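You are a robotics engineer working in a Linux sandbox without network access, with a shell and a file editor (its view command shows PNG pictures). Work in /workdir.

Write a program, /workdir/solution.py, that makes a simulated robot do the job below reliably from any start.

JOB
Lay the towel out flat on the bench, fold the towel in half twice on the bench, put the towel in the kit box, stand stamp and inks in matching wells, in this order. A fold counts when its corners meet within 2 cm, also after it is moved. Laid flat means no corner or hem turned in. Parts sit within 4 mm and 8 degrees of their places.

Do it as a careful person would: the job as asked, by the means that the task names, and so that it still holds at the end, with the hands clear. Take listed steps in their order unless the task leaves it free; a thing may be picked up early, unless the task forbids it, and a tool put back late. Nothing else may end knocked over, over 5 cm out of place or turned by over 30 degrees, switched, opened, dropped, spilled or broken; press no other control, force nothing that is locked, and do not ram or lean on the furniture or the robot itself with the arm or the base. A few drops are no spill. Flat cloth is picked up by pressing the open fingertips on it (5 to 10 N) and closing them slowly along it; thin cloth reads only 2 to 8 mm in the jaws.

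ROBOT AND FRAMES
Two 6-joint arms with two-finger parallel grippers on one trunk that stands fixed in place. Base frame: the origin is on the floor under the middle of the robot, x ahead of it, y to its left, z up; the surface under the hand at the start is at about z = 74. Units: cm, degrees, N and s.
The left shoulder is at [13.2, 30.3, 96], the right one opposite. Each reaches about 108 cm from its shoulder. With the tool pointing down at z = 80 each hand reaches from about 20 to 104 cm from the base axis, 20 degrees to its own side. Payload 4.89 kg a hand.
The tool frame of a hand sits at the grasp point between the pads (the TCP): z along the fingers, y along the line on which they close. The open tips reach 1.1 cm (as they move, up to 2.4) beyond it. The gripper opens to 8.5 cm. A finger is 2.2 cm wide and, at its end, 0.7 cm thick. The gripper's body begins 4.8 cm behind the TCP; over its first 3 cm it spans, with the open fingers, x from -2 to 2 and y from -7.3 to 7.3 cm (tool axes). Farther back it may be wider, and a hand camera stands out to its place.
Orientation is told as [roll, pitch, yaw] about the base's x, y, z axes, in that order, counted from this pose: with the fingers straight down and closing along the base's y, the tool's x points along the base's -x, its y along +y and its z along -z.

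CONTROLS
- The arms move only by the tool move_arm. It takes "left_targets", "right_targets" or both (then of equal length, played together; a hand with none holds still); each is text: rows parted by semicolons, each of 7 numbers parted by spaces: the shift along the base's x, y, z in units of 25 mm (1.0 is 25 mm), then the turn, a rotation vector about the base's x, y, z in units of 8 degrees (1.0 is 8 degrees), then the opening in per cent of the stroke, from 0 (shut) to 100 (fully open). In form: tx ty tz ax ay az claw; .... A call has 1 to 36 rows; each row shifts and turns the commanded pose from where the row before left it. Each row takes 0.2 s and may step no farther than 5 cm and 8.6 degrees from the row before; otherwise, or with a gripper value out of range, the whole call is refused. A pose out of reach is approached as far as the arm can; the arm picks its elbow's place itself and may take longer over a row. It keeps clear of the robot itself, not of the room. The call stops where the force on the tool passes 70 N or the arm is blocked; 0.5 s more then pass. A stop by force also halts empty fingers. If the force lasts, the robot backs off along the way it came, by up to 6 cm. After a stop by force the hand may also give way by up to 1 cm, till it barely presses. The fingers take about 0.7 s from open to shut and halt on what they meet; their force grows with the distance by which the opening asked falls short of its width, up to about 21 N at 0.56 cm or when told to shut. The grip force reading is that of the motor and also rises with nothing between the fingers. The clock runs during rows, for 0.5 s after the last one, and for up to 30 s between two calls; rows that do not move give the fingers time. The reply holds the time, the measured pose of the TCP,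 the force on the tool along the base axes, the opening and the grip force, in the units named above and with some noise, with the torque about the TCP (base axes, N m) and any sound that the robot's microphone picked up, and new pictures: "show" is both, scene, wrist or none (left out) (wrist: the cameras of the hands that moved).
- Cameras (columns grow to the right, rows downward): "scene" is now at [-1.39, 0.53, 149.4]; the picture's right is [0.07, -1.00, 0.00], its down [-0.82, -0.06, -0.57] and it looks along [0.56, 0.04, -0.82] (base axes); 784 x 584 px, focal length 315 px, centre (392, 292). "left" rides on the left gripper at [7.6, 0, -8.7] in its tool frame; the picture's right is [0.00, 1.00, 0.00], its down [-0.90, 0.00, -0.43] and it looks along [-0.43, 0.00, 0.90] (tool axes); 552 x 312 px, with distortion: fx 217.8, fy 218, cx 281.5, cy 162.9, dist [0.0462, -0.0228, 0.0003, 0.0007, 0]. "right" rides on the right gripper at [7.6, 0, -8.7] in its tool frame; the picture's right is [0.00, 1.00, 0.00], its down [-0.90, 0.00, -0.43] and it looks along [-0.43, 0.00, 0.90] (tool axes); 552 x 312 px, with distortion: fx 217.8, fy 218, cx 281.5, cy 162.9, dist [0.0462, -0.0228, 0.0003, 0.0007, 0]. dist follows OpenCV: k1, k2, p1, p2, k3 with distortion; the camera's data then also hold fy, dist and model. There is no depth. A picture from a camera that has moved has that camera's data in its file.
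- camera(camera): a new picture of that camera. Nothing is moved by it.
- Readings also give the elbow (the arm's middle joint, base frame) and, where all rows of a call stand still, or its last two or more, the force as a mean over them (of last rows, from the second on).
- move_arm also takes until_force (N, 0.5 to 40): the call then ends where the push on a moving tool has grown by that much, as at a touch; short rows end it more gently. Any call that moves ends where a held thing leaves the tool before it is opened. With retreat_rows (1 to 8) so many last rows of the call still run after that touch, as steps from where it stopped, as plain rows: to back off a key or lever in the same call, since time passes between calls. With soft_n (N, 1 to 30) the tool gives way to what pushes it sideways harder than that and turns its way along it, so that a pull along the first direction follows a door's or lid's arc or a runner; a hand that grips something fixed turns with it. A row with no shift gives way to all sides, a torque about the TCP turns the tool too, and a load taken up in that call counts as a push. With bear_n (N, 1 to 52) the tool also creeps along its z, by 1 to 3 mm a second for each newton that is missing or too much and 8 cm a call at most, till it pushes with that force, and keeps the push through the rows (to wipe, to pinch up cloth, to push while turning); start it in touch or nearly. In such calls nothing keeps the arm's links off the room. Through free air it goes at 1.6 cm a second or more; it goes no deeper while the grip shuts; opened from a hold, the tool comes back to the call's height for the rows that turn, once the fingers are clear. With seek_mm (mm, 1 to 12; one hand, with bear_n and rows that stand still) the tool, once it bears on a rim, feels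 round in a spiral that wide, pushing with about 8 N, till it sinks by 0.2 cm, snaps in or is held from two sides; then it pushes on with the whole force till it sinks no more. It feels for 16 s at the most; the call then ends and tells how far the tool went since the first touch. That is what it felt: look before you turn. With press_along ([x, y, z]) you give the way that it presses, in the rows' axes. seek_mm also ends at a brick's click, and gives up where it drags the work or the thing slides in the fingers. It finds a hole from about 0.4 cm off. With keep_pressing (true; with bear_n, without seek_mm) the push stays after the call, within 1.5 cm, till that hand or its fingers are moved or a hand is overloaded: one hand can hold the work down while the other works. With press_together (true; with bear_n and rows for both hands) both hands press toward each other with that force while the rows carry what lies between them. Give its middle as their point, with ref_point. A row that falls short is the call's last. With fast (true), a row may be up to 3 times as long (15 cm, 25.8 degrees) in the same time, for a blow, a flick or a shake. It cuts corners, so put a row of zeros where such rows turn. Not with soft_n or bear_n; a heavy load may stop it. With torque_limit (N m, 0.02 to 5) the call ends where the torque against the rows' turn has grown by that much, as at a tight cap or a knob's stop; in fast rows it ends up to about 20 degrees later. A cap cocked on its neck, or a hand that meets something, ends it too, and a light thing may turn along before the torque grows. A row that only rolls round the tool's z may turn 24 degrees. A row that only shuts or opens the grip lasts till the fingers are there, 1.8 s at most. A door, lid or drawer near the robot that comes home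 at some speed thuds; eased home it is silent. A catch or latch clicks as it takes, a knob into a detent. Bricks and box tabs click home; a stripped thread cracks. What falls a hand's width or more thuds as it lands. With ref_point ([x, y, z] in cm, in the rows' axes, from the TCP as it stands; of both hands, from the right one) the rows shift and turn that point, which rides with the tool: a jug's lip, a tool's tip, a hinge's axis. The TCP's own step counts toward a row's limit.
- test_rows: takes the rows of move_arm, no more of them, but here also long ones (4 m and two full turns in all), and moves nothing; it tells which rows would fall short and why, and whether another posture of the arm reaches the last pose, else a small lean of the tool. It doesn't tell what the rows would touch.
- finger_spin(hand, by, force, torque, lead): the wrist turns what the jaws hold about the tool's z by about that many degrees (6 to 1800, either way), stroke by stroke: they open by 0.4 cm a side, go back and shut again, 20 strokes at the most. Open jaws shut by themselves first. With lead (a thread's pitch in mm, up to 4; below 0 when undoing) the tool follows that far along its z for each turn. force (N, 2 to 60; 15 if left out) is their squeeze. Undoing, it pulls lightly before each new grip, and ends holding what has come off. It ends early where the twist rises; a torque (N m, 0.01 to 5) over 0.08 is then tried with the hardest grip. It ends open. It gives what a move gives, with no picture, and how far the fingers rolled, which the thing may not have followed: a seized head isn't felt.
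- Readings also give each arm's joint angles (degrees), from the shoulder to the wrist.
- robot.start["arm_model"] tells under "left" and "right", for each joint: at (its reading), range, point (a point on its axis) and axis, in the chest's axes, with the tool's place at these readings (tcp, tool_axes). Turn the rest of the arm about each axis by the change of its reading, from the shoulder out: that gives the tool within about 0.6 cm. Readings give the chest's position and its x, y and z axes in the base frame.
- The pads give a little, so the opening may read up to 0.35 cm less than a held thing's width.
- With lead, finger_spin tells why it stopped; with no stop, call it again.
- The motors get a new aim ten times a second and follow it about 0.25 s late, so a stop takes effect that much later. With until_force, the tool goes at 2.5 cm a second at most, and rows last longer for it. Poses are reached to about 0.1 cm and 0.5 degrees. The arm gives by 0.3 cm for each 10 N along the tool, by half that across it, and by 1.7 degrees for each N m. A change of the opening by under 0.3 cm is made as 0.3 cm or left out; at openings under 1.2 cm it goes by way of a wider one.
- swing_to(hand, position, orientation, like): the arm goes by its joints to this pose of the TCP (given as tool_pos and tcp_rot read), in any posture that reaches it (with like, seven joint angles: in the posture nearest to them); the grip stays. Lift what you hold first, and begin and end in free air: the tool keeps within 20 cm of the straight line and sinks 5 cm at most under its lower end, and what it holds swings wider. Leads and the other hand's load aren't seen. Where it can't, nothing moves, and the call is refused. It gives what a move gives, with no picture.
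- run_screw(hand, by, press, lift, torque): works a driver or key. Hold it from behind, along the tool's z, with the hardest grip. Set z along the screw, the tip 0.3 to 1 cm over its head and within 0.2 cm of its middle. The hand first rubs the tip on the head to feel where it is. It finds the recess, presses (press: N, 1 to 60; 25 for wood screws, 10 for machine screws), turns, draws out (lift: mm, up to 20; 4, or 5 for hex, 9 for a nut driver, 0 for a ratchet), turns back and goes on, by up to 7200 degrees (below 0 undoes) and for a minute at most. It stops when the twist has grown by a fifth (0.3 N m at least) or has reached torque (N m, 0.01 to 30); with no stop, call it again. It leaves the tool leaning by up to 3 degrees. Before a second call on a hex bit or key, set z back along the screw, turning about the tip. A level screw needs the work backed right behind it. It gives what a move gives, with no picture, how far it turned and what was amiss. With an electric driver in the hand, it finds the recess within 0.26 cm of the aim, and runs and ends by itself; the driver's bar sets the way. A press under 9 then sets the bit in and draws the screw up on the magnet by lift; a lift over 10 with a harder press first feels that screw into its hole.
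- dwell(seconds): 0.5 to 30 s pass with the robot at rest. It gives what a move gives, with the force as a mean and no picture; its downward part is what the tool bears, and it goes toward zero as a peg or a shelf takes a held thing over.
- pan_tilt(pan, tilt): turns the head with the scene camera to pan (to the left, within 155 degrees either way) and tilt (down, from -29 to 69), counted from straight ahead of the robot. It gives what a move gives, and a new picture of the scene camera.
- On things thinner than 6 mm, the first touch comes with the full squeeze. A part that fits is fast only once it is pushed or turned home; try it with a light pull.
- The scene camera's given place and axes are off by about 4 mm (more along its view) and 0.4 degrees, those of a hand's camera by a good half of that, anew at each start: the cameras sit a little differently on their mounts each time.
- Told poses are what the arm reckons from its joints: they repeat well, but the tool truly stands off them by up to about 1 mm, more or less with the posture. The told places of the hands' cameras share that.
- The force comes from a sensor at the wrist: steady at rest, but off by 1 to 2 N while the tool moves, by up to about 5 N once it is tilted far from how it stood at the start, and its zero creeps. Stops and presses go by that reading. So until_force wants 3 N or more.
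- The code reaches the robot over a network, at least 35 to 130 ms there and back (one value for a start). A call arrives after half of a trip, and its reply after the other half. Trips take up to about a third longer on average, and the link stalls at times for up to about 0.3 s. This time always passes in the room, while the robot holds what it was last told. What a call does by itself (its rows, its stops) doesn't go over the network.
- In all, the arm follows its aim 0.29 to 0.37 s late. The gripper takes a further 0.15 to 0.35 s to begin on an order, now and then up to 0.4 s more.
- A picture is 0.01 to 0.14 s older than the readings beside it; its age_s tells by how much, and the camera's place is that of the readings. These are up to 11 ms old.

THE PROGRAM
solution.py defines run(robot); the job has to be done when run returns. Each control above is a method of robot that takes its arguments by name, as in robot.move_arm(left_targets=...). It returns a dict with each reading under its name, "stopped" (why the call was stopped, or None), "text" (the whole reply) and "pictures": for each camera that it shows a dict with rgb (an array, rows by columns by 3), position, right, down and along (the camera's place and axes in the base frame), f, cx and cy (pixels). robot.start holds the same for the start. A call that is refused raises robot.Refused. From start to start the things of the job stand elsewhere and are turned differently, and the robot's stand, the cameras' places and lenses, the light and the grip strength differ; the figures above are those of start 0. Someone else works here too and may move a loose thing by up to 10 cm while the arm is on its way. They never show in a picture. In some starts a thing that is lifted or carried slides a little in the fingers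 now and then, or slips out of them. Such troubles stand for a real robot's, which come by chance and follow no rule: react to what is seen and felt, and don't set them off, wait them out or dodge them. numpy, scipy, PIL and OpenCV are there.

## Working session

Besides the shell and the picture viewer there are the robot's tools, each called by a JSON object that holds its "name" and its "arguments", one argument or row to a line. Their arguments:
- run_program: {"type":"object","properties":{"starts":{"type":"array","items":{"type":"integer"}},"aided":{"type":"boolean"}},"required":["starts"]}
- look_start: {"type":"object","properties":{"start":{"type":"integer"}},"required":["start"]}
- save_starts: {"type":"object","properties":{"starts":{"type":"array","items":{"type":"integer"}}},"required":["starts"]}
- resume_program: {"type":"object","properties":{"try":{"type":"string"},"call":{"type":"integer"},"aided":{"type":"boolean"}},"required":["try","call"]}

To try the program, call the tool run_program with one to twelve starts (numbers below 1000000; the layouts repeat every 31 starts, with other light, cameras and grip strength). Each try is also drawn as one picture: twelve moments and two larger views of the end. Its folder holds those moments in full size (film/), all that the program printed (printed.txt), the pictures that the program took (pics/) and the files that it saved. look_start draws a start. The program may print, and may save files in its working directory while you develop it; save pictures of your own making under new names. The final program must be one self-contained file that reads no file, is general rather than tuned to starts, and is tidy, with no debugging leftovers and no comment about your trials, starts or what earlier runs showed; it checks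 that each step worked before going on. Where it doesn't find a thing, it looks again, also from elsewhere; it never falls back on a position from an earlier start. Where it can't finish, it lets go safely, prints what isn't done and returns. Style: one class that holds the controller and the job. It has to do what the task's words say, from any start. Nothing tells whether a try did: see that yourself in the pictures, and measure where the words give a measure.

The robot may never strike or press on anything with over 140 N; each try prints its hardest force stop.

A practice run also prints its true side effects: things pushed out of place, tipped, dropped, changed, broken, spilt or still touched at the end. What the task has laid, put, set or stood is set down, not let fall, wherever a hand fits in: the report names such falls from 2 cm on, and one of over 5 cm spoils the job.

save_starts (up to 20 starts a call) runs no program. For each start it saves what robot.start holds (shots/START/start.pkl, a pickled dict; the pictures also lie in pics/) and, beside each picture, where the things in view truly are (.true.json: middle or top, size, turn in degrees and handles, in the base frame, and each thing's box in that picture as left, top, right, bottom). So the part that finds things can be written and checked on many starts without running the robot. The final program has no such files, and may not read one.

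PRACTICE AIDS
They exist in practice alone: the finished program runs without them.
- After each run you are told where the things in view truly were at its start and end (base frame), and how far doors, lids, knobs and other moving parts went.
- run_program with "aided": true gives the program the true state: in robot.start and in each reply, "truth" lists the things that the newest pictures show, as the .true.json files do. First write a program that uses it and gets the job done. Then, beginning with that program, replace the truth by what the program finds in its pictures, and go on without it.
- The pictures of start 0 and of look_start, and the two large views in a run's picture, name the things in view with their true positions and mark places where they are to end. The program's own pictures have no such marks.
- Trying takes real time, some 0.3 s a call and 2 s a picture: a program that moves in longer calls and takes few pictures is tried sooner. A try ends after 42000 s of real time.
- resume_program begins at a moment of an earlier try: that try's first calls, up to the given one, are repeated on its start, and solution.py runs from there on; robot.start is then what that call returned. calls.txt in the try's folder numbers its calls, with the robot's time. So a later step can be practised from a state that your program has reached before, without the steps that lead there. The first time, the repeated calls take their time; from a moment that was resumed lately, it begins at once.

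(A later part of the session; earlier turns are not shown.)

```bash
cd /workdir && wc -l src/*.py && cat src/00_head.py src/10_arm.py
```

```text
   139 src/00_head.py
   278 src/10_arm.py
   165 src/20_see.py
   204 src/30_survey.py
   193 src/40_towel_see.py
   385 src/50_towel_hold.py
   112 src/55_smooth.py
   210 src/60_fold.py
   190 src/70_parts.py
  1876 total
"""Lay a towel flat, fold it twice, put it in the kit box, then seat the stamp and the inks.

Units are cm, degrees and N, in the base frame.  A hand's pose is six numbers: the point where
its shut fingertips meet, its yaw, and its lean (a level vector toward which the fingers point,
as long as the angle by which they leave the vertical).
"""
from itertools import combinations, permutations, product
from types import SimpleNamespace

import cv2
import numpy as np
from scipy import ndimage
from scipy.spatial.transform import Rotation

HANDS = ("left", "right")
SIDE = {"left": 1.0, "right": -1.0}
OTHER = {"left": "right", "right": "left"}
NEAR, FAR = -1, 1               # the towel's two long sides, and the ways toward them

BENCH_Z = 74.0
STROKE = 8.5                    # widest opening of the jaws
TIP = 2.4                       # from the TCP to the shut fingertips
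CAMERA_MOUNT = (-7.6, 0.0, 8.7 + TIP)   # a hand's camera, from its fingertips
FINGERTIP_HALVES = (0.9, 0.5)   # of the end face of the shut fingers
WRIST_RANGE = 168.0
MAX_LEAN = 42.0                 # at the bench; with more, the forearm comes down on things
ARM_GAP = 2.5                   # least room between the two arms
ROOM = (15.0, 135.0, -105.0, 115.0)     # x and y bounds of the bench map
WOOD = np.array([1.17, 1.0, 0.815])     # the bench's colour in a balanced picture
WOOD_WARMTH = 0.35

TOWEL_LONG, TOWEL_SHORT = 47.3, 34.4
TOWEL_AREA = TOWEL_LONG * TOWEL_SHORT
TOWEL_DIAGONAL = float(np.hypot(TOWEL_LONG, TOWEL_SHORT))
PAD_LONG, PAD_SHORT = TOWEL_LONG / 2, TOWEL_SHORT / 2      # the towel, folded twice
LAYER = 0.1                     # thickness of the cloth under a fingertip
FIRM = 0.135                    # jaws narrower than this hold cloth by its very edge
DOUBLED = 0.225                 # jaws wider than this hold more than one layer
OUTLINE_STEP = 0.2
RIM = np.array([(a, b) for a in np.linspace(-0.5, 0.5, 11) for b in np.linspace(-0.5, 0.5, 9)
                if 0.5 in (abs(a), abs(b))])        # points round a unit square
BITES = (2.6, 3.0, 3.8, 4.8)    # how much of a corner a pinch takes in, try after try
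TRAIL_WIDTHS = (7, 10, 13, 14, 14, 12, 10, 8, 6)    # room beside a trailed towel, tail to head
SWEEP = ((-2.5, -0.7), (-8.5, -8.7), (-11.5, -12.7))    # quickly, so that a free hem lands trailing
HOVER = 0.12                    # of a smoothing finger above the cloth
FOLD_RISE = ((0.38, 9.0), (0.26, 15.5), (0.40, 14.5))   # share of the way, and height
FOLD_TOP = ((0.56, 12.5),)
FOLD_FALL = ((0.68, 11.0), (0.78, 9.3), (0.93, 4.8), (0.98, 1.8), (1.0, 1.2))
FOLD_SLANT = 52.0               # between a laid corner and the way of the fold
INSET = 2.15                    # of a pinch from both edges at a corner
END_BITES = (3.2, 4.0, 4.6)
BAY_FALL = ((0.06, 1.0), (0.25, 0.84), (0.6, 0.55), (0.9, 0.15), (1.0, 0.0))    # shares of way and drop

WELL_PITCH, STAMP_PITCH = 5.4, 5.8
WELL_Z = BENCH_Z + 2.3          # top of the insert that holds the wells
RING_RADIUS = 2.47
CAP_RADIUS = 1.8
POT_HEIGHT = 4.9
STAMP_SIDE, BLOCK_HEIGHT, STAMP_HEIGHT = 3.8, 2.7, 6.3
KNOB_RADIUS = 1.28
TRAY_Z = BENCH_Z + 0.5          # floor of the tray, and of the box
BOX_HALF, BOX_DEPTH = 14.5, 3.1
BAY_HALVES = np.array([13.8, 10.5])     # of the box's compartment for the towel
INKS = ("red", "yellow", "green", "blue")
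PART_HEIGHT = {"stamp": STAMP_HEIGHT, **dict.fromkeys(INKS, POT_HEIGHT)}
GRIP_HEIGHT = {"stamp": BLOCK_HEIGHT, **dict.fromkeys(INKS, 2.4)}    # fingertips above a part's foot


class KitJob:
    """Controls the two arms and carries out the job."""

    def __init__(self, robot):
        self.robot = robot
        self.state = dict(robot.start)
        self.opening = {hand: self.state[hand + "_grip_width"] for hand in HANDS}
        self.arms = {hand: self.measure_arm(robot.start["arm_model"][hand]) for hand in HANDS}
        self.mount_error = {"left": np.zeros(3), "right": np.zeros(3), "scene": np.zeros(3)}
        self.wood_seen = {camera: [] for camera in self.mount_error}
        self.bench = None
        self.box = None
        self.parts = {}
        self.done = []
        self.site = None
        self.towel_near = None
        self.misses = []
        self.laid = []

    # ------------------------------------------------------------------ small geometry

    @staticmethod
    def changed(record, **fields):
        return SimpleNamespace(**{**vars(record), **fields})

    @staticmethod
    def unit(vector):
        vector = np.asarray(vector, float)
        return vector / np.maximum(np.linalg.norm(vector, axis=-1, keepdims=True), 1e-9)

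    @staticmethod
    def heading(vector):
        return float(np.degrees(np.arctan2(vector[1], vector[0])))

    @staticmethod
    def toward(degrees):
        return np.array([np.cos(np.radians(degrees)), np.sin(np.radians(degrees))])

    @staticmethod
    def leftward(vector):
        return np.array([-vector[1], vector[0]])

    @staticmethod
    def wrap(degrees, period=360.0):
        return (degrees + period / 2) % period - period / 2

    @staticmethod
    def gap(a, b):
        return float(np.linalg.norm(np.asarray(a)[:2] - np.asarray(b)[:2]))

    @staticmethod
    def at(point, z, yaw, lean=(0.0, 0.0)):
        return np.array([point[0], point[1], z, yaw, lean[0], lean[1]], float)

    @staticmethod
    def shifted(pose, by=(0.0, 0.0), z=None):
        pose = np.array(pose, float)
        pose[:2] += by
        if z is not None:
            pose[2] = z
        return pose

    @staticmethod
    def raised(pose, by):
        return pose + [0, 0, by, 0, 0, 0]

    def arc(self, first, last, profile):
        """Poses between two others, each given by its share of the way and its height."""
        return [self.shifted(first + share * (last - first), z=BENCH_Z + height)
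                for share, height in profile]

    # ------------------------------------------------------------------ arm model

    def measure_arm(self, model):
        """Link lengths and offsets of one arm, from the robot's own description."""
        points = np.array(model["point"]) + self.state["chest position"]
        normal = np.array(model["axis"][1])
        base, shoulder, _, elbow, wrist, _, flange = points

        def in_plane(vector):
            return np.linalg.norm(vector - normal * (vector @ normal))

        tcp = np.array(model["tcp"]) + self.state["chest position"]
        knuckle = (flange - wrist) @ model["axis"][5]
        return SimpleNamespace(
            base=base, upper=in_plane(elbow - shoulder), fore=in_plane(wrist - elbow),
            offset=(points[5] - base) @ normal, knuckle=abs(knuckle),
            hand=abs((tcp - wrist) @ model["axis"][6]) + TIP)

    @staticmethod
    def turn_of(pose):
        lean = Rotation.from_rotvec([pose[5], -pose[4], 0.0], degrees=True)
        return lean * Rotation.from_euler("z", pose[3], degrees=True)

    def fingers_of(self, pose):
        angle = np.radians(np.hypot(pose[4], pose[5]))
        return np.append(np.sin(angle) * self.unit(pose[4:6]), -np.cos(angle))

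    def pose(self, hand):
        """The hand's present pose, with its yaw counted the way that the wrist can turn."""
        turn = Rotation.from_euler("xyz", self.state[hand + "_tcp_rot"], degrees=True)
        fingers = turn.apply([0.0, 0.0, -1.0])
        lean = np.degrees(np.arccos(np.clip(-fingers[2], -1, 1))) * self.unit(fingers[:2])
        tip = np.array(self.state[hand + "_tool_pos"]) + TIP * fingers
        pose = self.at(tip, tip[2], 0.0, lean)
        pose[3] = (self.turn_of(pose).inv() * turn).as_rotvec(degrees=True)[2]
        return self.unwound(hand, pose)

    def unwound(self, hand, pose):
        joints = self.posture(hand, pose)
        about = joints.bearing + joints.twist
        return self.at(pose, pose[2], about + self.wrap(pose[3] - about), pose[4:6])

    def posture(self, hand, pose):
        """Where the arm's joints are for a pose, and how much reach it has to spare."""
        arm = self.arms[hand]
        fingers = self.fingers_of(pose)
        knuckle = pose[:3] - arm.hand * fingers
        out = (knuckle - arm.base)[:2]
        skew = np.arcsin(np.clip(arm.offset / np.linalg.norm(out), -1, 1))
        bearing = self.heading(out) - np.degrees(skew)
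        ahead = np.append(self.toward(bearing), 0.0)
        normal = np.append(self.toward(bearing + 90), 0.0)
        forward = self.unit(np.cross(fingers, normal))
        corner = knuckle - arm.knuckle * forward
        wrist = corner - arm.offset * normal
        span = np.linalg.norm(wrist - arm.base)
        cosine = (arm.upper ** 2 + span ** 2 - arm.fore ** 2) / (2 * arm.upper * span)
        rise = np.arctan2(wrist[2] - arm.base[2], (wrist - arm.base) @ ahead)
        rise += np.arccos(np.clip(cosine, -1, 1))
        elbow = arm.base + arm.upper * (np.cos(rise) * ahead + [0.0, 0.0, np.sin(rise)])
        return SimpleNamespace(bearing=bearing, spare=arm.upper + arm.fore - span, elbow=elbow,
                               wrist=wrist, corner=corner, knuckle=knuckle,
                               inboard=arm.offset * normal,
                               cramped=span < 25 or (wrist - arm.base) @ ahead < 15,
                               twist=-self.heading(self.turn_of(pose).inv().apply(forward)))

    def reachable(self, hand, pose):
        return self.posture(hand, pose).spare >= 0.7

    def comfortable(self, hand, pose, spare=1.2):
        """Whether the arm takes a pose with room to spare, in its joints and from the wall."""
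        joints = self.posture(hand, pose)
        return (joints.spare >= spare and abs(joints.twist) < WRIST_RANGE and not joints.cramped
                and not self.overhang(hand, pose))

    def overhang(self, hand, pose):
        """By how much a hand is too near the bench's far edge, where a wall may stand."""
        if self.bench is None or pose[:2] @ self.bench.back < self.bench.depth - 35:
            return 0.0
        joints = self.posture(hand, pose)
        bulges = pose[:3] + self.turn_of(pose).apply([CAMERA_MOUNT, (0, 3, 8), (0, -3, 8)])
        bulges = np.vstack([bulges, joints.knuckle, joints.corner])
        return max((bulges[:, :2] @ self.bench.back).max() + 6.0 - self.bench.depth, 0.0)

    def allowed(self, hand, pose):
        """The nearest pose that is within reach and clear of the wall."""
        pose = self.leaned(hand, pose)
        excess = self.overhang(hand, pose)
        return self.shifted(pose, -excess * self.bench.back) if excess else pose

    def leaned(self, hand, pose, way=None):
        """The pose, leaning just as far as the arm needs (outward unless told), else drawn in."""
        if self.reachable(hand, pose):
            return pose
        outward = self.unit(pose[:2] - self.arms[hand].base[:2])
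        way = outward if way is None else way
        along, most = pose[4:6] @ way, np.clip(MAX_LEAN + pose[2] - BENCH_Z - 2, MAX_LEAN, 76)
        room = max(np.sqrt(max(along ** 2 + most ** 2 - pose[4:6] @ pose[4:6], 0)) - along, 0)

        def eased(amount):
            inward, lean = -max(amount - room, 0) * outward, min(amount, room) * way
            return pose + [*inward, 0, 0, *lean]

        low, high = 0.0, room + 30
        for _ in range(9):
            middle = (low + high) / 2
            low, high = (low, middle) if self.reachable(hand, eased(middle)) else (middle, high)
        return eased(high)

    def body(self, hand, pose, opening):
        """Spheres (x, y, z, radius) that cover the arm and its hand."""
        joints, base = self.posture(hand, pose), self.arms[hand].base
        turn = self.turn_of(pose)
        camera_side, closing, back = turn.apply([[-1, 0, 0], [0, 1, 0], [0, 0, 1]])
        tip, inboard = pose[:3], joints.inboard
        limbs = [(base + inboard, joints.elbow + inboard, 7.5),
                 (joints.elbow + inboard, joints.elbow, 7.5),
                 (joints.elbow, joints.wrist, 5.0),
                 (joints.wrist - 0.1 * inboard, joints.corner, 5.0),
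                 (1.2 * joints.corner - 0.2 * joints.knuckle, joints.knuckle, 4.7),
                 (joints.knuckle + 2 * back, tip + 11 * back, 4.7),
                 (tip + 11.5 * back - 2.5 * camera_side, tip + 12 * back + 8 * camera_side, 3.0)]
        for sign in (-1, 1):
            root = tip + 8 * back + sign * (2.5 + 0.3 * opening) * closing
            limbs.append((tip + back + sign * opening / 2 * closing, root, 2.2))
        spheres = []
        for start, end, radius in limbs:
            count = int(np.linalg.norm(end - start) / (0.6 * radius)) + 2
            spheres += [[*centre, radius] for centre in np.linspace(start, end, count)]
        return np.array(spheres)

    def headroom(self, pose, opening):
        """How far a hand, apart from its fingertips, stays above the bench and what is on it."""
        half = opening / 2
        outline = [(1.1, half + 1.3, 3.0), (2.0, half + 3.0, 5.0), (2.0, 6.4 + 0.22 * half, 8.5),
                   (4.3, 2.5, 11.0)]
        points = [(a * x, b * y, z) for x, y, z in outline for a in (-1, 1) for b in (-1, 1)]
        points += [(x, y, z) for x, z in ((-5.5, 10.0), (-9.8, 11.0)) for y in (-2.4, 2.4)]
        points = pose[:3] + self.turn_of(pose).apply(points)
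        floor = np.select([self.depth_in_bay(points) > 1, self.depth_in_box(points) > -1,
                           self.clearance(points) < 1],
                          [TRAY_Z, TRAY_Z + BOX_DEPTH, TRAY_Z + STAMP_HEIGHT], BENCH_Z)
        return float((points[:, 2] - floor).min())

    def room_between(self, poses, opening=4.0):
        """The clear distance between the two arms at these poses."""
        return self.apart(*(self.body(hand, poses[hand], opening) for hand in HANDS))

    @staticmethod
    def apart(first, second):
        distance = np.linalg.norm(first[:, None, :3] - second[None, :, :3], axis=2)
        return float((distance - first[:, None, 3] - second[None, :, 3]).min())

    def cheapest(self, options, opening):
        """Of each hand's options (a pose and a cost), the best that keep the arms apart, or None."""
        for choice in sorted(product(*options.values()), key=lambda both: sum(o.cost for o in both)):
            for hand, option in zip(options, choice):
                if not hasattr(option, "body"):
                    option.body = self.body(hand, option.pose, opening)
            if len(choice) == 1 or self.apart(choice[0].body, choice[1].body) > ARM_GAP:
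                return dict(zip(options, choice))
        return None

    # ------------------------------------------------------------------ motion

    def call(self, control, **arguments):
        reply = getattr(self.robot, control)(**arguments)
        self.state.update(reply)
        return reply

    def send(self, rows, **options):
        targets = {hand + "_targets": "; ".join(" ".join(f"{value:.4f}" for value in row)
                                                for row in own) for hand, own in rows.items()}
        return self.call("move_arm", **targets, **options)

    def rows_along(self, hand, poses):
        turns = Rotation.concatenate([self.turn_of(pose) for pose in poses])
        tcp = poses[:, :3] - TIP * turns.apply([0.0, 0.0, -1.0])
        steps = (turns[1:] * turns[:-1].inv()).as_rotvec(degrees=True)
        claw = np.full(len(steps), np.clip(100 * self.opening[hand] / STROKE, 0, 100))
        return np.column_stack([np.diff(tcp, axis=0) / 2.5, steps / 8, claw])

    def timed(self, paths, step, ease):
        """Turn waypoints into one pose a row, in step for both hands and smoothed over `ease`."""
        routes = {}
        for hand, waypoints in paths.items():
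            stops = [self.pose(hand)]
            stops += [self.unwound(hand, self.allowed(hand, pose)) for pose in waypoints]
            legs = [np.linspace(a, b, 13)[1:] for a, b in zip(stops, stops[1:])]
            routes[hand] = np.array(stops[:1] + [self.allowed(hand, p) for p in np.vstack(legs)])
        effort = 1e-6
        for hand, route in routes.items():
            rows = self.rows_along(hand, route)
            effort = np.maximum(effort, np.linalg.norm(rows[:, :3], axis=1) * 2.5 / step)
            effort = np.maximum(effort, np.linalg.norm(rows[:, 3:6], axis=1))
        clock = np.concatenate([[0.0], np.cumsum(effort)])
        ticks = np.linspace(0.0, clock[-1], int(np.ceil(clock[-1])) + 1)
        ticks = np.pad(ticks, ease - 1, mode="edge")
        window = np.ones(ease) / ease
        return {hand: np.column_stack([np.convolve(np.interp(ticks, clock, column), window, "valid")
                                       for column in route.T]) for hand, route in routes.items()}

    def move(self, paths, step=4.5, ease=2, opening=None, **options):
        """Lead each hand through its waypoints.  True if nothing stopped it and it got there."""
        if opening is not None:
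            self.opening.update({hand: opening for hand in paths})
        routes = self.timed(paths, step, ease)
        for first in range(0, len(next(iter(routes.values()))) - 1, 35):
            rows = {}
            for hand, route in routes.items():
                part = route[first + 1:first + 36]
                part = part + np.outer(np.linspace(1, 0, len(part) + 1)[1:],
                                       self.pose(hand) - route[first])
                rows[hand] = self.rows_along(hand, np.vstack([self.pose(hand), part, part[-1]]))
            try:
                if self.send(rows, **options)["stopped"]:
                    return False
            except self.robot.Refused:
                return False
        return all(np.linalg.norm(self.pose(hand)[:3] - route[-1, :3]) < 1.5
                   for hand, route in routes.items())

    def play(self, paths, counts, **options):
        """Lead each hand through its waypoints in one call, with so many rows to each."""
        clock, rows = np.cumsum([0, *counts]), {}
        for hand, path in paths.items():
            columns = [np.interp(range(clock[-1] + 1), clock, column)
                       for column in np.vstack([self.pose(hand), path]).T]
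            rows[hand] = self.rows_along(hand, np.column_stack(columns))
        return self.send(rows, **options)

    def go(self, paths, **options):
        """A move that has to arrive."""
        if not self.move(paths, **options):
            raise RuntimeError(self.state["stopped"] or "a hand did not get to its place")

    def set_jaws(self, hands, opening):
        self.opening.update({hand: opening for hand in hands})
        self.send({hand: [[0, 0, 0, 0, 0, 0, 100 * opening / STROKE]] for hand in hands})

    def width(self, hand):
        return self.state[hand + "_grip_width"]

    def risen(self, hand, z):
        """The hand's pose, upright and at least this high."""
        pose = self.pose(hand)
        return self.at(pose, max(pose[2], z), pose[3])

    def travel(self, goals, over=BENCH_Z + 12, **options):
        """Take empty hands to their goals, high enough to pass over all that is on the bench."""
        def paths():
            return {hand: [self.risen(hand, over), self.shifted(goal, z=max(goal[2], over)), goal]
                    for hand, goal in goals.items()}

        if len(goals) == 1:
            self.make_way(*paths().popitem())
        if not self.move(paths(), **options):
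            if self.state["stopped"]:
                raise RuntimeError(self.state["stopped"])
            self.park(*(hand for hand in HANDS if hand not in self.holding()))
            self.go(paths(), **options)

    def make_way(self, hand, waypoints):
        """Park the idle arm if it stands in the way of the working one."""
        idle, stops = OTHER[hand], [self.pose(hand), *waypoints]
        poses = np.vstack([np.linspace(a, b, 5) for a, b in zip(stops, stops[1:])])
        room = min(self.room_between({hand: self.leaned(hand, pose), idle: self.pose(idle)}, STROKE)
                   for pose in poses)
        if room < 6 and idle not in self.holding():
            self.park(idle)

    def parked(self, hand):
        aside = 14.0 if hand == "left" else 4.0
        return self.at(self.arms[hand].base[:2] + [42.0, aside], BENCH_Z + 26, 0.0)

    def park(self, *hands):
        self.go({hand: [self.risen(hand, BENCH_Z + 14), self.parked(hand)] for hand in hands})
```

```bash
cd /workdir && cat src/50_towel_hold.py
```

```text
    # ------------------------------------------------------------------ handling cloth

    def plan_grips(self, tips, bite=BITES[0], held=None):
        """The best way to pinch a tip with each of these hands, beside those `held`; or None."""
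        options = {hand: list(self.grips_on(hand, tip, bite)) for hand, tip in tips.items()}
        options.update({hand: [grip] for hand, grip in (held or {}).items()})
        return self.cheapest(options, bite + 0.8)

    def grips_on(self, hand, tip, bite):
        """The ways to pinch a tip that leave the wrist free to turn it as far as planned.

        One finger stands on the cloth and the other sweeps the tip toward it.
        """
        now, hem = self.pose(hand)[3], tip.hem
        for swing in (0, 15, -15, 30, -30, 42, -42):
            out = self.toward(self.heading(tip.out) + swing)
            across, turns, slant = self.leftward(out), np.zeros(2), 0.0
            if hem:
                slant = np.clip(np.degrees(np.arcsin(SIDE[hand] * out @ hem.left)), 0, 60)
                turns += hem.turn + self.wrap(self.heading(hem.out) - self.heading(out))
                turns[1] += hem.way * SIDE[hand] * slant
            inset = 2.2 * np.sin(np.radians(swing)) * min(abs(swing) / 45, 1)
            middle = tip.point + inset * across - (bite - 0.8) / 2 * out
            for pose in self.stances(hand, middle, out, 2.0, bite + 0.8):
                twist = abs(self.posture(hand, pose).twist + turns).max()
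                if twist < WRIST_RANGE:
                    cost = (abs(swing) / 30 + (np.hypot(*pose[4:6]) / 30) ** 2 + twist / 600
                            + abs(pose[3] - now) / 900)
                    yield SimpleNamespace(pose=pose, out=out, bite=bite, cost=cost, tip=tip, slant=slant,
                                          hung_yaw=pose[3] + turns[0], last_yaw=pose[3] + turns[1])

    def was_laid(self, tip):
        return any(self.gap(tip.point, place) < 6.5 for place in self.laid)

    def stances(self, hand, middle, out, roll, opening, ways=(1,)):
        """The poses that set both fingertips on the bench round a point, one further `out`.

        They lean across the jaws, away from the arm's base (way 1) or toward it (way -1).
        """
        feet = middle + np.outer((-1, 0, 1), (opening / 2 + 0.4) * out)
        if self.footing(feet) < 1.7:
            return
        outward = self.leftward(out)
        outward *= np.sign(outward @ (middle - self.arms[hand].base[:2]))
        for yaw, way in product(self.heading(out) + np.array([-90, 90]), ways):
            lean, across = 0 if way > 0 else 7, way * outward
            while lean < MAX_LEAN:
                heel = min(lean / 12, 1.0) * across
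                pose = self.at(middle + heel, BENCH_Z, yaw, lean * across - roll * out)
                easy = self.comfortable(hand, self.shifted(pose, z=BENCH_Z + 2))
                if easy and self.headroom(pose, opening) > 0.5:
                    yield self.unwound(hand, pose)
                lean += 7 if easy or way < 0 or not lean else 2

    def close_up(self, grips):
        """For each hand, a closer look at the tip that it is about to pinch."""
        poses = {hand: self.viewpoint(hand, grip.tip.point - grip.tip.out, 22, [grip.pose[3]])
                 for hand, grip in grips.items()}
        self.travel(poses, over=BENCH_Z + 8, opening=STROKE)
        return {hand: self.same_tip(self.silhouette([self.picture(hand)], grip.tip.point, 13, 0.07),
                                    grip.tip) for hand, grip in grips.items()}

    def same_tip(self, shape, tip, within=4.0):
        """A tip seen before, moved to where a closer view shows it."""
        tips = [other for other in (self.tips_of(shape) if shape else [])
                if self.gap(other.point, tip.point) < within and other.out @ tip.out > 0.2]
        if not tips:
            raise RuntimeError("the towel is not where it was")
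        same = min(tips, key=lambda other: other.blunt + self.gap(other.point, tip.point) / 3)
        return self.changed(tip, point=same.point, out=tip.out if same.out @ tip.out > 0.85 else same.out)

    def pinch(self, grips, thickness=0.0):
        """Press the open fingertips on the cloth and shut them, the inner one staying in place."""
        self.touch_down({hand: grip.pose for hand, grip in grips.items()},
                        {hand: grip.bite + 0.8 for hand, grip in grips.items()})
        force, rows = (10, 10) if thickness else (8, 7)
        self.stroke({hand: grip.out for hand, grip in grips.items()}, 0.0, force, (4, rows, 3),
                    thickness)
        self.lift(grips, 1.5, step=1.0)

    def touch_down(self, poses, openings):
        """Bring the hands over these poses and lower each until its fingertips rest there."""
        self.opening.update(openings)
        self.travel({hand: self.shifted(pose, z=BENCH_Z + 2.8) for hand, pose in poses.items()},
                    over=BENCH_Z + 9)
        for hand, pose in poses.items():
            self.move({hand: [self.shifted(pose, z=BENCH_Z - 1.2)]}, step=0.4, ease=1, until_force=3.5)

    def stroke(self, ways, opening, force, timing, thickness=0.0):
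        """Bear on the cloth and move the jaws, one finger staying put and one going its way.

        `timing` counts the rows before, during and after the jaws' motion.
        """
        before, during, after = timing
        rows = {}
        for hand, way in ways.items():
            widths = np.linspace(self.opening[hand], opening, during + 1)
            widths = np.pad(widths, (before, after), "edge")
            shifts = widths / 2 - 0.005 * (-1) ** np.arange(len(widths))
            sinking = self.shortening(np.maximum(widths, widths[0]))
            changes = np.column_stack([np.outer(shifts, way), -sinking, 0 * widths,
                                       -np.outer(self.roll_over(thickness, widths), way)])
            rows[hand] = self.rows_along(hand, self.pose(hand) + changes - changes[0])
            rows[hand][:, 6] = 100 * widths[1:] / STROKE
            self.opening[hand] = opening
        self.send(rows, bear_n=force)

    @staticmethod
    def roll_over(step, opening):
        """The roll that sets the outer fingertip lower than the inner one by this step."""
        return np.minimum(np.degrees(step / (opening + 0.7)), 16 * abs(step))

    @staticmethod
    def shortening(opening):
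        """How far the fingertips draw back as the jaws open."""
        return 1.3 * (np.maximum(opening, 0) / STROKE) ** 2.5

    def lift(self, hands, by, **options):
        return self.move({hand: [self.raised(self.pose(hand), by)] for hand in hands}, **options)

    def holding(self):
        return [hand for hand in HANDS if self.opening[hand] == 0 and self.width(hand) > 0.06]

    def carry(self, paths, **options):
        """A move with cloth in the hands, which must still be there afterwards."""
        self.go(paths, **options)
        if set(paths) - set(self.holding()):
            raise RuntimeError("the towel slipped from a hand")

    def laying_pose(self, hand, point, z, yaw, out):
        """A pose for setting an edge down with the fingers sloping along the cloth."""
        other = OTHER[hand]
        beside = self.parked(other)
        if other in self.holding():
            beside = self.shifted(self.risen(other, z), point - self.pose(hand)[:2], z)
        for slope in (35, 28, 20, 10, 0):
            pose = self.leaned(hand, self.at(point, z, yaw, -slope * out))
            if (not self.posture(hand, pose).cramped
                    and not self.overhang(hand, self.shifted(pose, 2.5 * out))
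                    and self.room_between({hand: pose, other: beside}) > ARM_GAP
                    and min(self.headroom(self.shifted(pose, by), 1.6) for by in (0, 2 * out)) > 0.7):
                break
        return pose

    def release(self, outs, draw=3.5):
        """Open the hands and draw them out from under the cloth."""
        self.set_jaws(outs, 1.6)
        poses = {hand: self.pose(hand) for hand in outs}
        self.move({hand: [self.shifted(pose, (draw - 1) * outs[hand], pose[2] + 0.5),
                          self.shifted(pose, draw * outs[hand], pose[2] + 3),
                          self.at(pose[:2] + draw * outs[hand], BENCH_Z + 8, pose[3])]
                   for hand, pose in poses.items()}, step=2.5)
        self.shake_off(outs)

    def release_corners(self, hem):
        """Let go of two laid corners; one whose tip is doubled under is left standing."""
        outs = {hand: self.toward(self.pose(hand)[3] + 90) for hand in HANDS}
        outs = {hand: hem.way * np.sign(out @ self.site.ahead) * out for hand, out in outs.items()}
        self.laid = [self.pose(hand)[:2] + 2 * outs[hand] for hand in HANDS]
        tucked = [hand for hand in HANDS if self.width(hand) > DOUBLED and hem.way == hem.side]
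        if tucked:
            self.move({hand: [self.at(self.pose(hand)[:2] + 0.7 * outs[hand], BENCH_Z + 0.5,
                                      self.pose(hand)[3])] for hand in tucked})
        self.release({hand: out * (hand not in tucked) for hand, out in outs.items()})

    def shake_off(self, hands):
        """Open wide before rising, so that no cloth stays draped on a finger."""
        self.set_jaws(hands, STROKE)
        self.lift(hands, 5)

    def put_down(self):
        """Lower whatever cloth is held onto a free part of the bench and take the hands away."""
        hands = self.holding()
        if len(hands) == 2 and self.pose("right")[2] > BENCH_Z + 20:
            self.set_jaws([hands.pop()], STROKE)
        paths = {hand: [self.shifted(self.pose(hand), z=BENCH_Z + 3)] for hand in hands}
        if len(hands) == 1 and self.pose(hands[0])[2] > BENCH_Z + 20:
            pose, points = self.pose(hands[0]), self.bench.grid.points[..., :2]
            cost = np.linalg.norm(points - pose[:2], axis=2)
            cost += 9 * np.maximum(14 - np.minimum(self.bench.clear, self.bench.inside), 0)
            for hand in {"left", *hands}:
                cost += 9 * np.maximum(np.linalg.norm(points - self.arms[hand].base[:2], axis=2) - 90, 0)
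            above = self.at(points.reshape(-1, 2)[cost.argmin()], BENCH_Z + 50, pose[3])
            paths = {hands[0]: [above, self.shifted(above, z=BENCH_Z + 4)]}
            self.towel_near = above[:2]
            self.make_way(hands[0], paths[hands[0]])
        if hands:
            self.move(paths, step=3.0, ease=6)
        self.set_jaws(HANDS, 3.0)
        self.move({hand: [self.risen(hand, BENCH_Z + 8)] for hand in HANDS})
        self.shake_off(HANDS)

    # ------------------------------------------------------------------ laying the towel flat

    def lay_flat(self):
        """Work on the towel until its outline is the whole rectangle, and give that outline.

        What is folded on top is scooped outward; what is tucked under comes on top when the
        towel is turned over.
        """
        areas, tolerance = [], 1.1
        for _ in range(30):
            try:
                shape = self.find_towel()
                if self.lies_open(shape):
                    shape, flat = self.smooth_out(shape, tolerance)
                    if flat:
                        return shape
                    tolerance = min(tolerance + 0.1, 1.4)
                areas.append(shape.area)
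                stuck = len(areas) > 4 and max(areas[-4:]) < 1.03 * max(areas[:-4])
                grips = None if stuck and shape.area < 0.9 * TOWEL_AREA else self.best_pair(shape)
                if grips:
                    self.spread(grips)
                else:
                    areas = []
                    self.draw_out(shape)
            except RuntimeError:
                self.put_down()
        raise RuntimeError("the towel would not lie flat")

    def lies_open(self, shape):
        sides, corners = self.misfit(shape, TOWEL_SHORT, TOWEL_LONG)
        return sides < 2.3 and corners < 4.2

    def draw_out(self, shape):
        """Take the likeliest corner in the left hand and trail the towel out from it."""
        def cost(grip):
            return (grip.tip.angle / 30 + 0.3 * grip.cost + 2 * self.misses_at(grip.tip)
                    - self.gap(grip.tip.point, shape.centre) / 8)

        grips = [grip for tip in self.tips_of(shape) if self.clearance(tip.point) > 1.5
                 for grip in self.grips_on("left", tip, BITES[0])]
        if grips:
            self.take({"left": min(grips, key=cost)}, (3.4, 4.2, 5.4))
            self.trail()
        else:
            self.fetch(shape)

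    def fetch(self, shape):
        """Take the towel by its middle and set it down where its corners can be got at."""
        grips = [SimpleNamespace(hand=hand, pose=pose, out=out, bite=6.0)
                 for hand in HANDS for out in self.toward(np.arange(0, 180, 30)).T
                 for pose in self.stances(hand, shape.centre, out, 0.0, 6.8)]
        grip = min(grips, key=lambda grip: np.hypot(*grip.pose[4:6]) + abs(grip.pose[3]) / 30, default=None)
        if grip is None:
            raise RuntimeError("the towel is out of reach")
        self.pinch({grip.hand: grip})
        self.lift([grip.hand], 45, step=3.0)
        self.put_down()

    def misses_at(self, tip):
        return sum(self.gap(tip.point, point) < 3 for point in self.misses)

    def take(self, grips, bites=BITES):
        """Look closely and pinch, again where a hand gets no firm hold.  Gives the grips made."""
        held = {}
        for bite in bites:
            self.misses += [grip.tip.point for hand, grip in grips.items() if hand not in held]
            tips = self.close_up({hand: grip for hand, grip in grips.items() if hand not in held})
            grips = self.plan_grips(tips, bite, held)
            if grips is None:
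                break
            self.pinch({hand: grips[hand] for hand in tips})
            held = {hand: grip for hand, grip in grips.items() if self.width(hand) > FIRM}
            if len(held) == len(grips):
                self.misses = []
                return grips
            self.release({hand: grip.out for hand, grip in grips.items() if hand not in held})
        raise RuntimeError("a corner could not be pinched")

    def trail(self):
        """Let the towel hang from the left hand, then lay it in a line toward the right one."""
        def merit(line):
            spans = {hand: np.linalg.norm(line - arm.base[:2], axis=1)
                     for hand, arm in self.arms.items()}
            room = np.minimum(self.clearance(line), self.on_bench(line) + 1) - TRAIL_WIDTHS
            return 0.25 * self.gap(line[0], line[-1]) + min(
                2, room.min(), 90 - spans["left"][0], 95 - spans["left"][-1], 95 - spans["right"][-1])

        heads = [self.on_site(ahead, left) for ahead in (-9, -4, 1, 6) for left in (-29, -25, -21)]
        ways = [length * self.toward(self.site.angle + turn)
                for turn in (90, 80, 100, 70, 110, 60, 50) for length in (57, 52, 46)]
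        tail, *_, head = max((np.linspace(head + way, head, len(TRAIL_WIDTHS))
                              for way in ways for head in heads), key=merit)
        start = self.pose("left")
        yaw = start[3] + np.clip(self.wrap(self.heading(head - tail) + 90 - start[3], 180), -60, 60)
        yaw = np.clip(yaw, -130, 110)
        high = BENCH_Z + TOWEL_DIAGONAL + 8
        rise = [self.shifted(start, z=high), self.at(tail, high, yaw), self.at(tail, high - 8, yaw)]
        self.make_way("left", rise + [self.at(head, BENCH_Z + 1.5, yaw)])
        self.carry({"left": rise}, step=4.0, ease=6)
        self.carry({"left": [self.at(head, BENCH_Z + 1.5, yaw)]}, step=3.0, ease=5)
        self.release({"left": self.unit(head - tail)})
        self.towel_near, self.laid = self.site.centre, [head]

    def plan_pair(self, tips, way):
        """Grips on the two ends of what may be a hem, to lay it near or far; or None."""
        left = self.unit(tips["left"].point - tips["right"].point)
        ahead = -self.leftward(left)
        side = FAR if (tips["left"].out + tips["right"].out) @ ahead > 0 else NEAR
        hem = SimpleNamespace(left=left, out=side * ahead, side=side, way=way,
                              turn=self.wrap(self.heading(self.site.left) - self.heading(left)))
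        return self.plan_grips({hand: self.changed(tip, hem=hem) for hand, tip in tips.items()})

    def doubt(self, shape, first, second):
        """How unlikely two tips are to be the ends of a long hem or, less useful, of a diagonal."""
        span, share = self.gap(first.point, second.point), shape.area / TOWEL_AREA
        beside = (shape.outline - first.point) @ self.leftward(self.unit(second.point - first.point))
        as_hem = (max(TOWEL_LONG - 4 - span, 3 * (span - TOWEL_LONG - 0.5), 0) / 4
                  + max(min(beside.max(), -beside.min()) - 3, 0) / (16 if share > 0.5 else 6)
                  + 1.6 * (0.7 - self.runs_with_weave(shape, first.point, second.point))
                  + 2 * (share < 0.33))
        as_diagonal = 1.7 + 2 * (share > 0.5) + max(TOWEL_DIAGONAL - 7 - span, 0) / 4
        return min(as_hem, as_diagonal) + sum(0.8 * tip.blunt + 0.2 * self.misses_at(tip)
                                              for tip in (first, second))

    def best_pair(self, shape):
        """Grips on the two most promising tips, and rather not on those that were just laid."""
        options, wide_open = [], shape.area > 0.65 * TOWEL_AREA
        for ends in combinations([tip for tip in self.tips_of(shape) if tip.angle < 147], 2):
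            first, second = (tip.point for tip in ends)
            if (self.gap(first, second) > TOWEL_SHORT + 3
                    or wide_open and abs((first - second) @ self.site.left) > TOWEL_SHORT - 2):
                nearness = (shape.centre - (first + second) / 2) @ self.site.ahead
                doubt = self.doubt(shape, *ends) + wide_open * nearness / 20
                doubt += 1.5 * all(map(self.was_laid, ends))
                options.append((doubt, ends))
        best, least = None, 4.5
        for doubt, ends in sorted(options, key=lambda option: option[0]):
            for left, right in permutations(ends):
                if doubt > least or self.unit(left.point - right.point) @ self.site.left < -0.2:
                    continue
                grips = self.plan_pair({"left": left, "right": right}, NEAR)
                if grips:
                    cost = doubt + 0.1 * sum(grip.cost for grip in grips.values())
                    if cost < least:
                        best, least = grips, cost
        return best

    def tauten(self, most, shares):
        """Draw the hands apart until the cloth pulls.  Gives the span at which it is just taut."""
        across = (self.pose("left") - self.pose("right"))[:2]
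        extra = most * self.unit(across) - across
        self.move({hand: [self.shifted(self.pose(hand), SIDE[hand] * share * extra)]
                   for hand, share in shares.items()},
                  step=0.4 * max(shares.values()) ** 1.5, ease=1, until_force=3)
        return self.gap(*map(self.pose, HANDS)) - 1.2

    def spread(self, grips):
        """Hang the towel from two corners, pull it taut, and lay it on the site."""
        grips = self.take(grips)
        hem, starts = grips["left"].tip.hem, {hand: self.pose(hand) for hand in HANDS}
        span = self.gap(*starts.values()) - 1.5

        def abreast(ahead, z, span, aside=0.0):
            return {hand: self.at(self.on_site(ahead, aside + SIDE[hand] * span / 2), BENCH_Z + z,
                                  grips[hand].hung_yaw) for hand in HANDS}

        hung = abreast(0, TOWEL_SHORT + 4, span, min(span - TOWEL_LONG + 5, 0) / 2)
        self.carry({hand: self.arc(starts[hand], hung[hand], ((0.2, 20), (1, TOWEL_SHORT + 4)))
                    for hand in HANDS}, step=3.5, ease=6)
        span = self.tauten(TOWEL_DIAGONAL, {"left": 1.0, "right": 0.0})
        if self.holding() == ["left"] or (span < TOWEL_SHORT and len(self.holding()) == 2):
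            self.set_jaws(["right"], STROKE)
            self.trail()
            return
        drop = TOWEL_SHORT - 2.2 if span < TOWEL_LONG else TOWEL_AREA / TOWEL_DIAGONAL
        hung = abreast(PAD_SHORT + 6.5, drop + 4.3, span - 0.8)
        self.carry({hand: [hung[hand]] for hand in HANDS}, step=3.0, ease=5)
        sweep = [abreast(PAD_SHORT + ahead, drop + z, span - 0.4) for ahead, z in SWEEP]
        self.play({hand: [np.append(poses[hand][:3], self.pose(hand)[3:]) for poses in sweep]
                   for hand in HANDS}, [1] * len(SWEEP), fast=True)
        paths = {}
        for hand, grip in grips.items():
            places = [self.on_site(PAD_SHORT - drop, SIDE[hand] * half)
                      for half in np.arange(span / 2, 12, -0.5)]
            out = -self.toward(self.site.angle - SIDE[hand] * grip.slant)
            place = next((place for place in places if self.elbow_room(place + 3 * out) > 2.6), places[-1])
            last = self.laying_pose(hand, place, BENCH_Z + 1.0, grip.last_yaw, out)
            paths[hand] = self.arc(self.pose(hand), last, ((0.89, 3.0), (1, 1.0)))
        self.carry(paths, step=2.5, ease=3)
        self.release_corners(hem)
        self.towel_near = self.site.centre
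```

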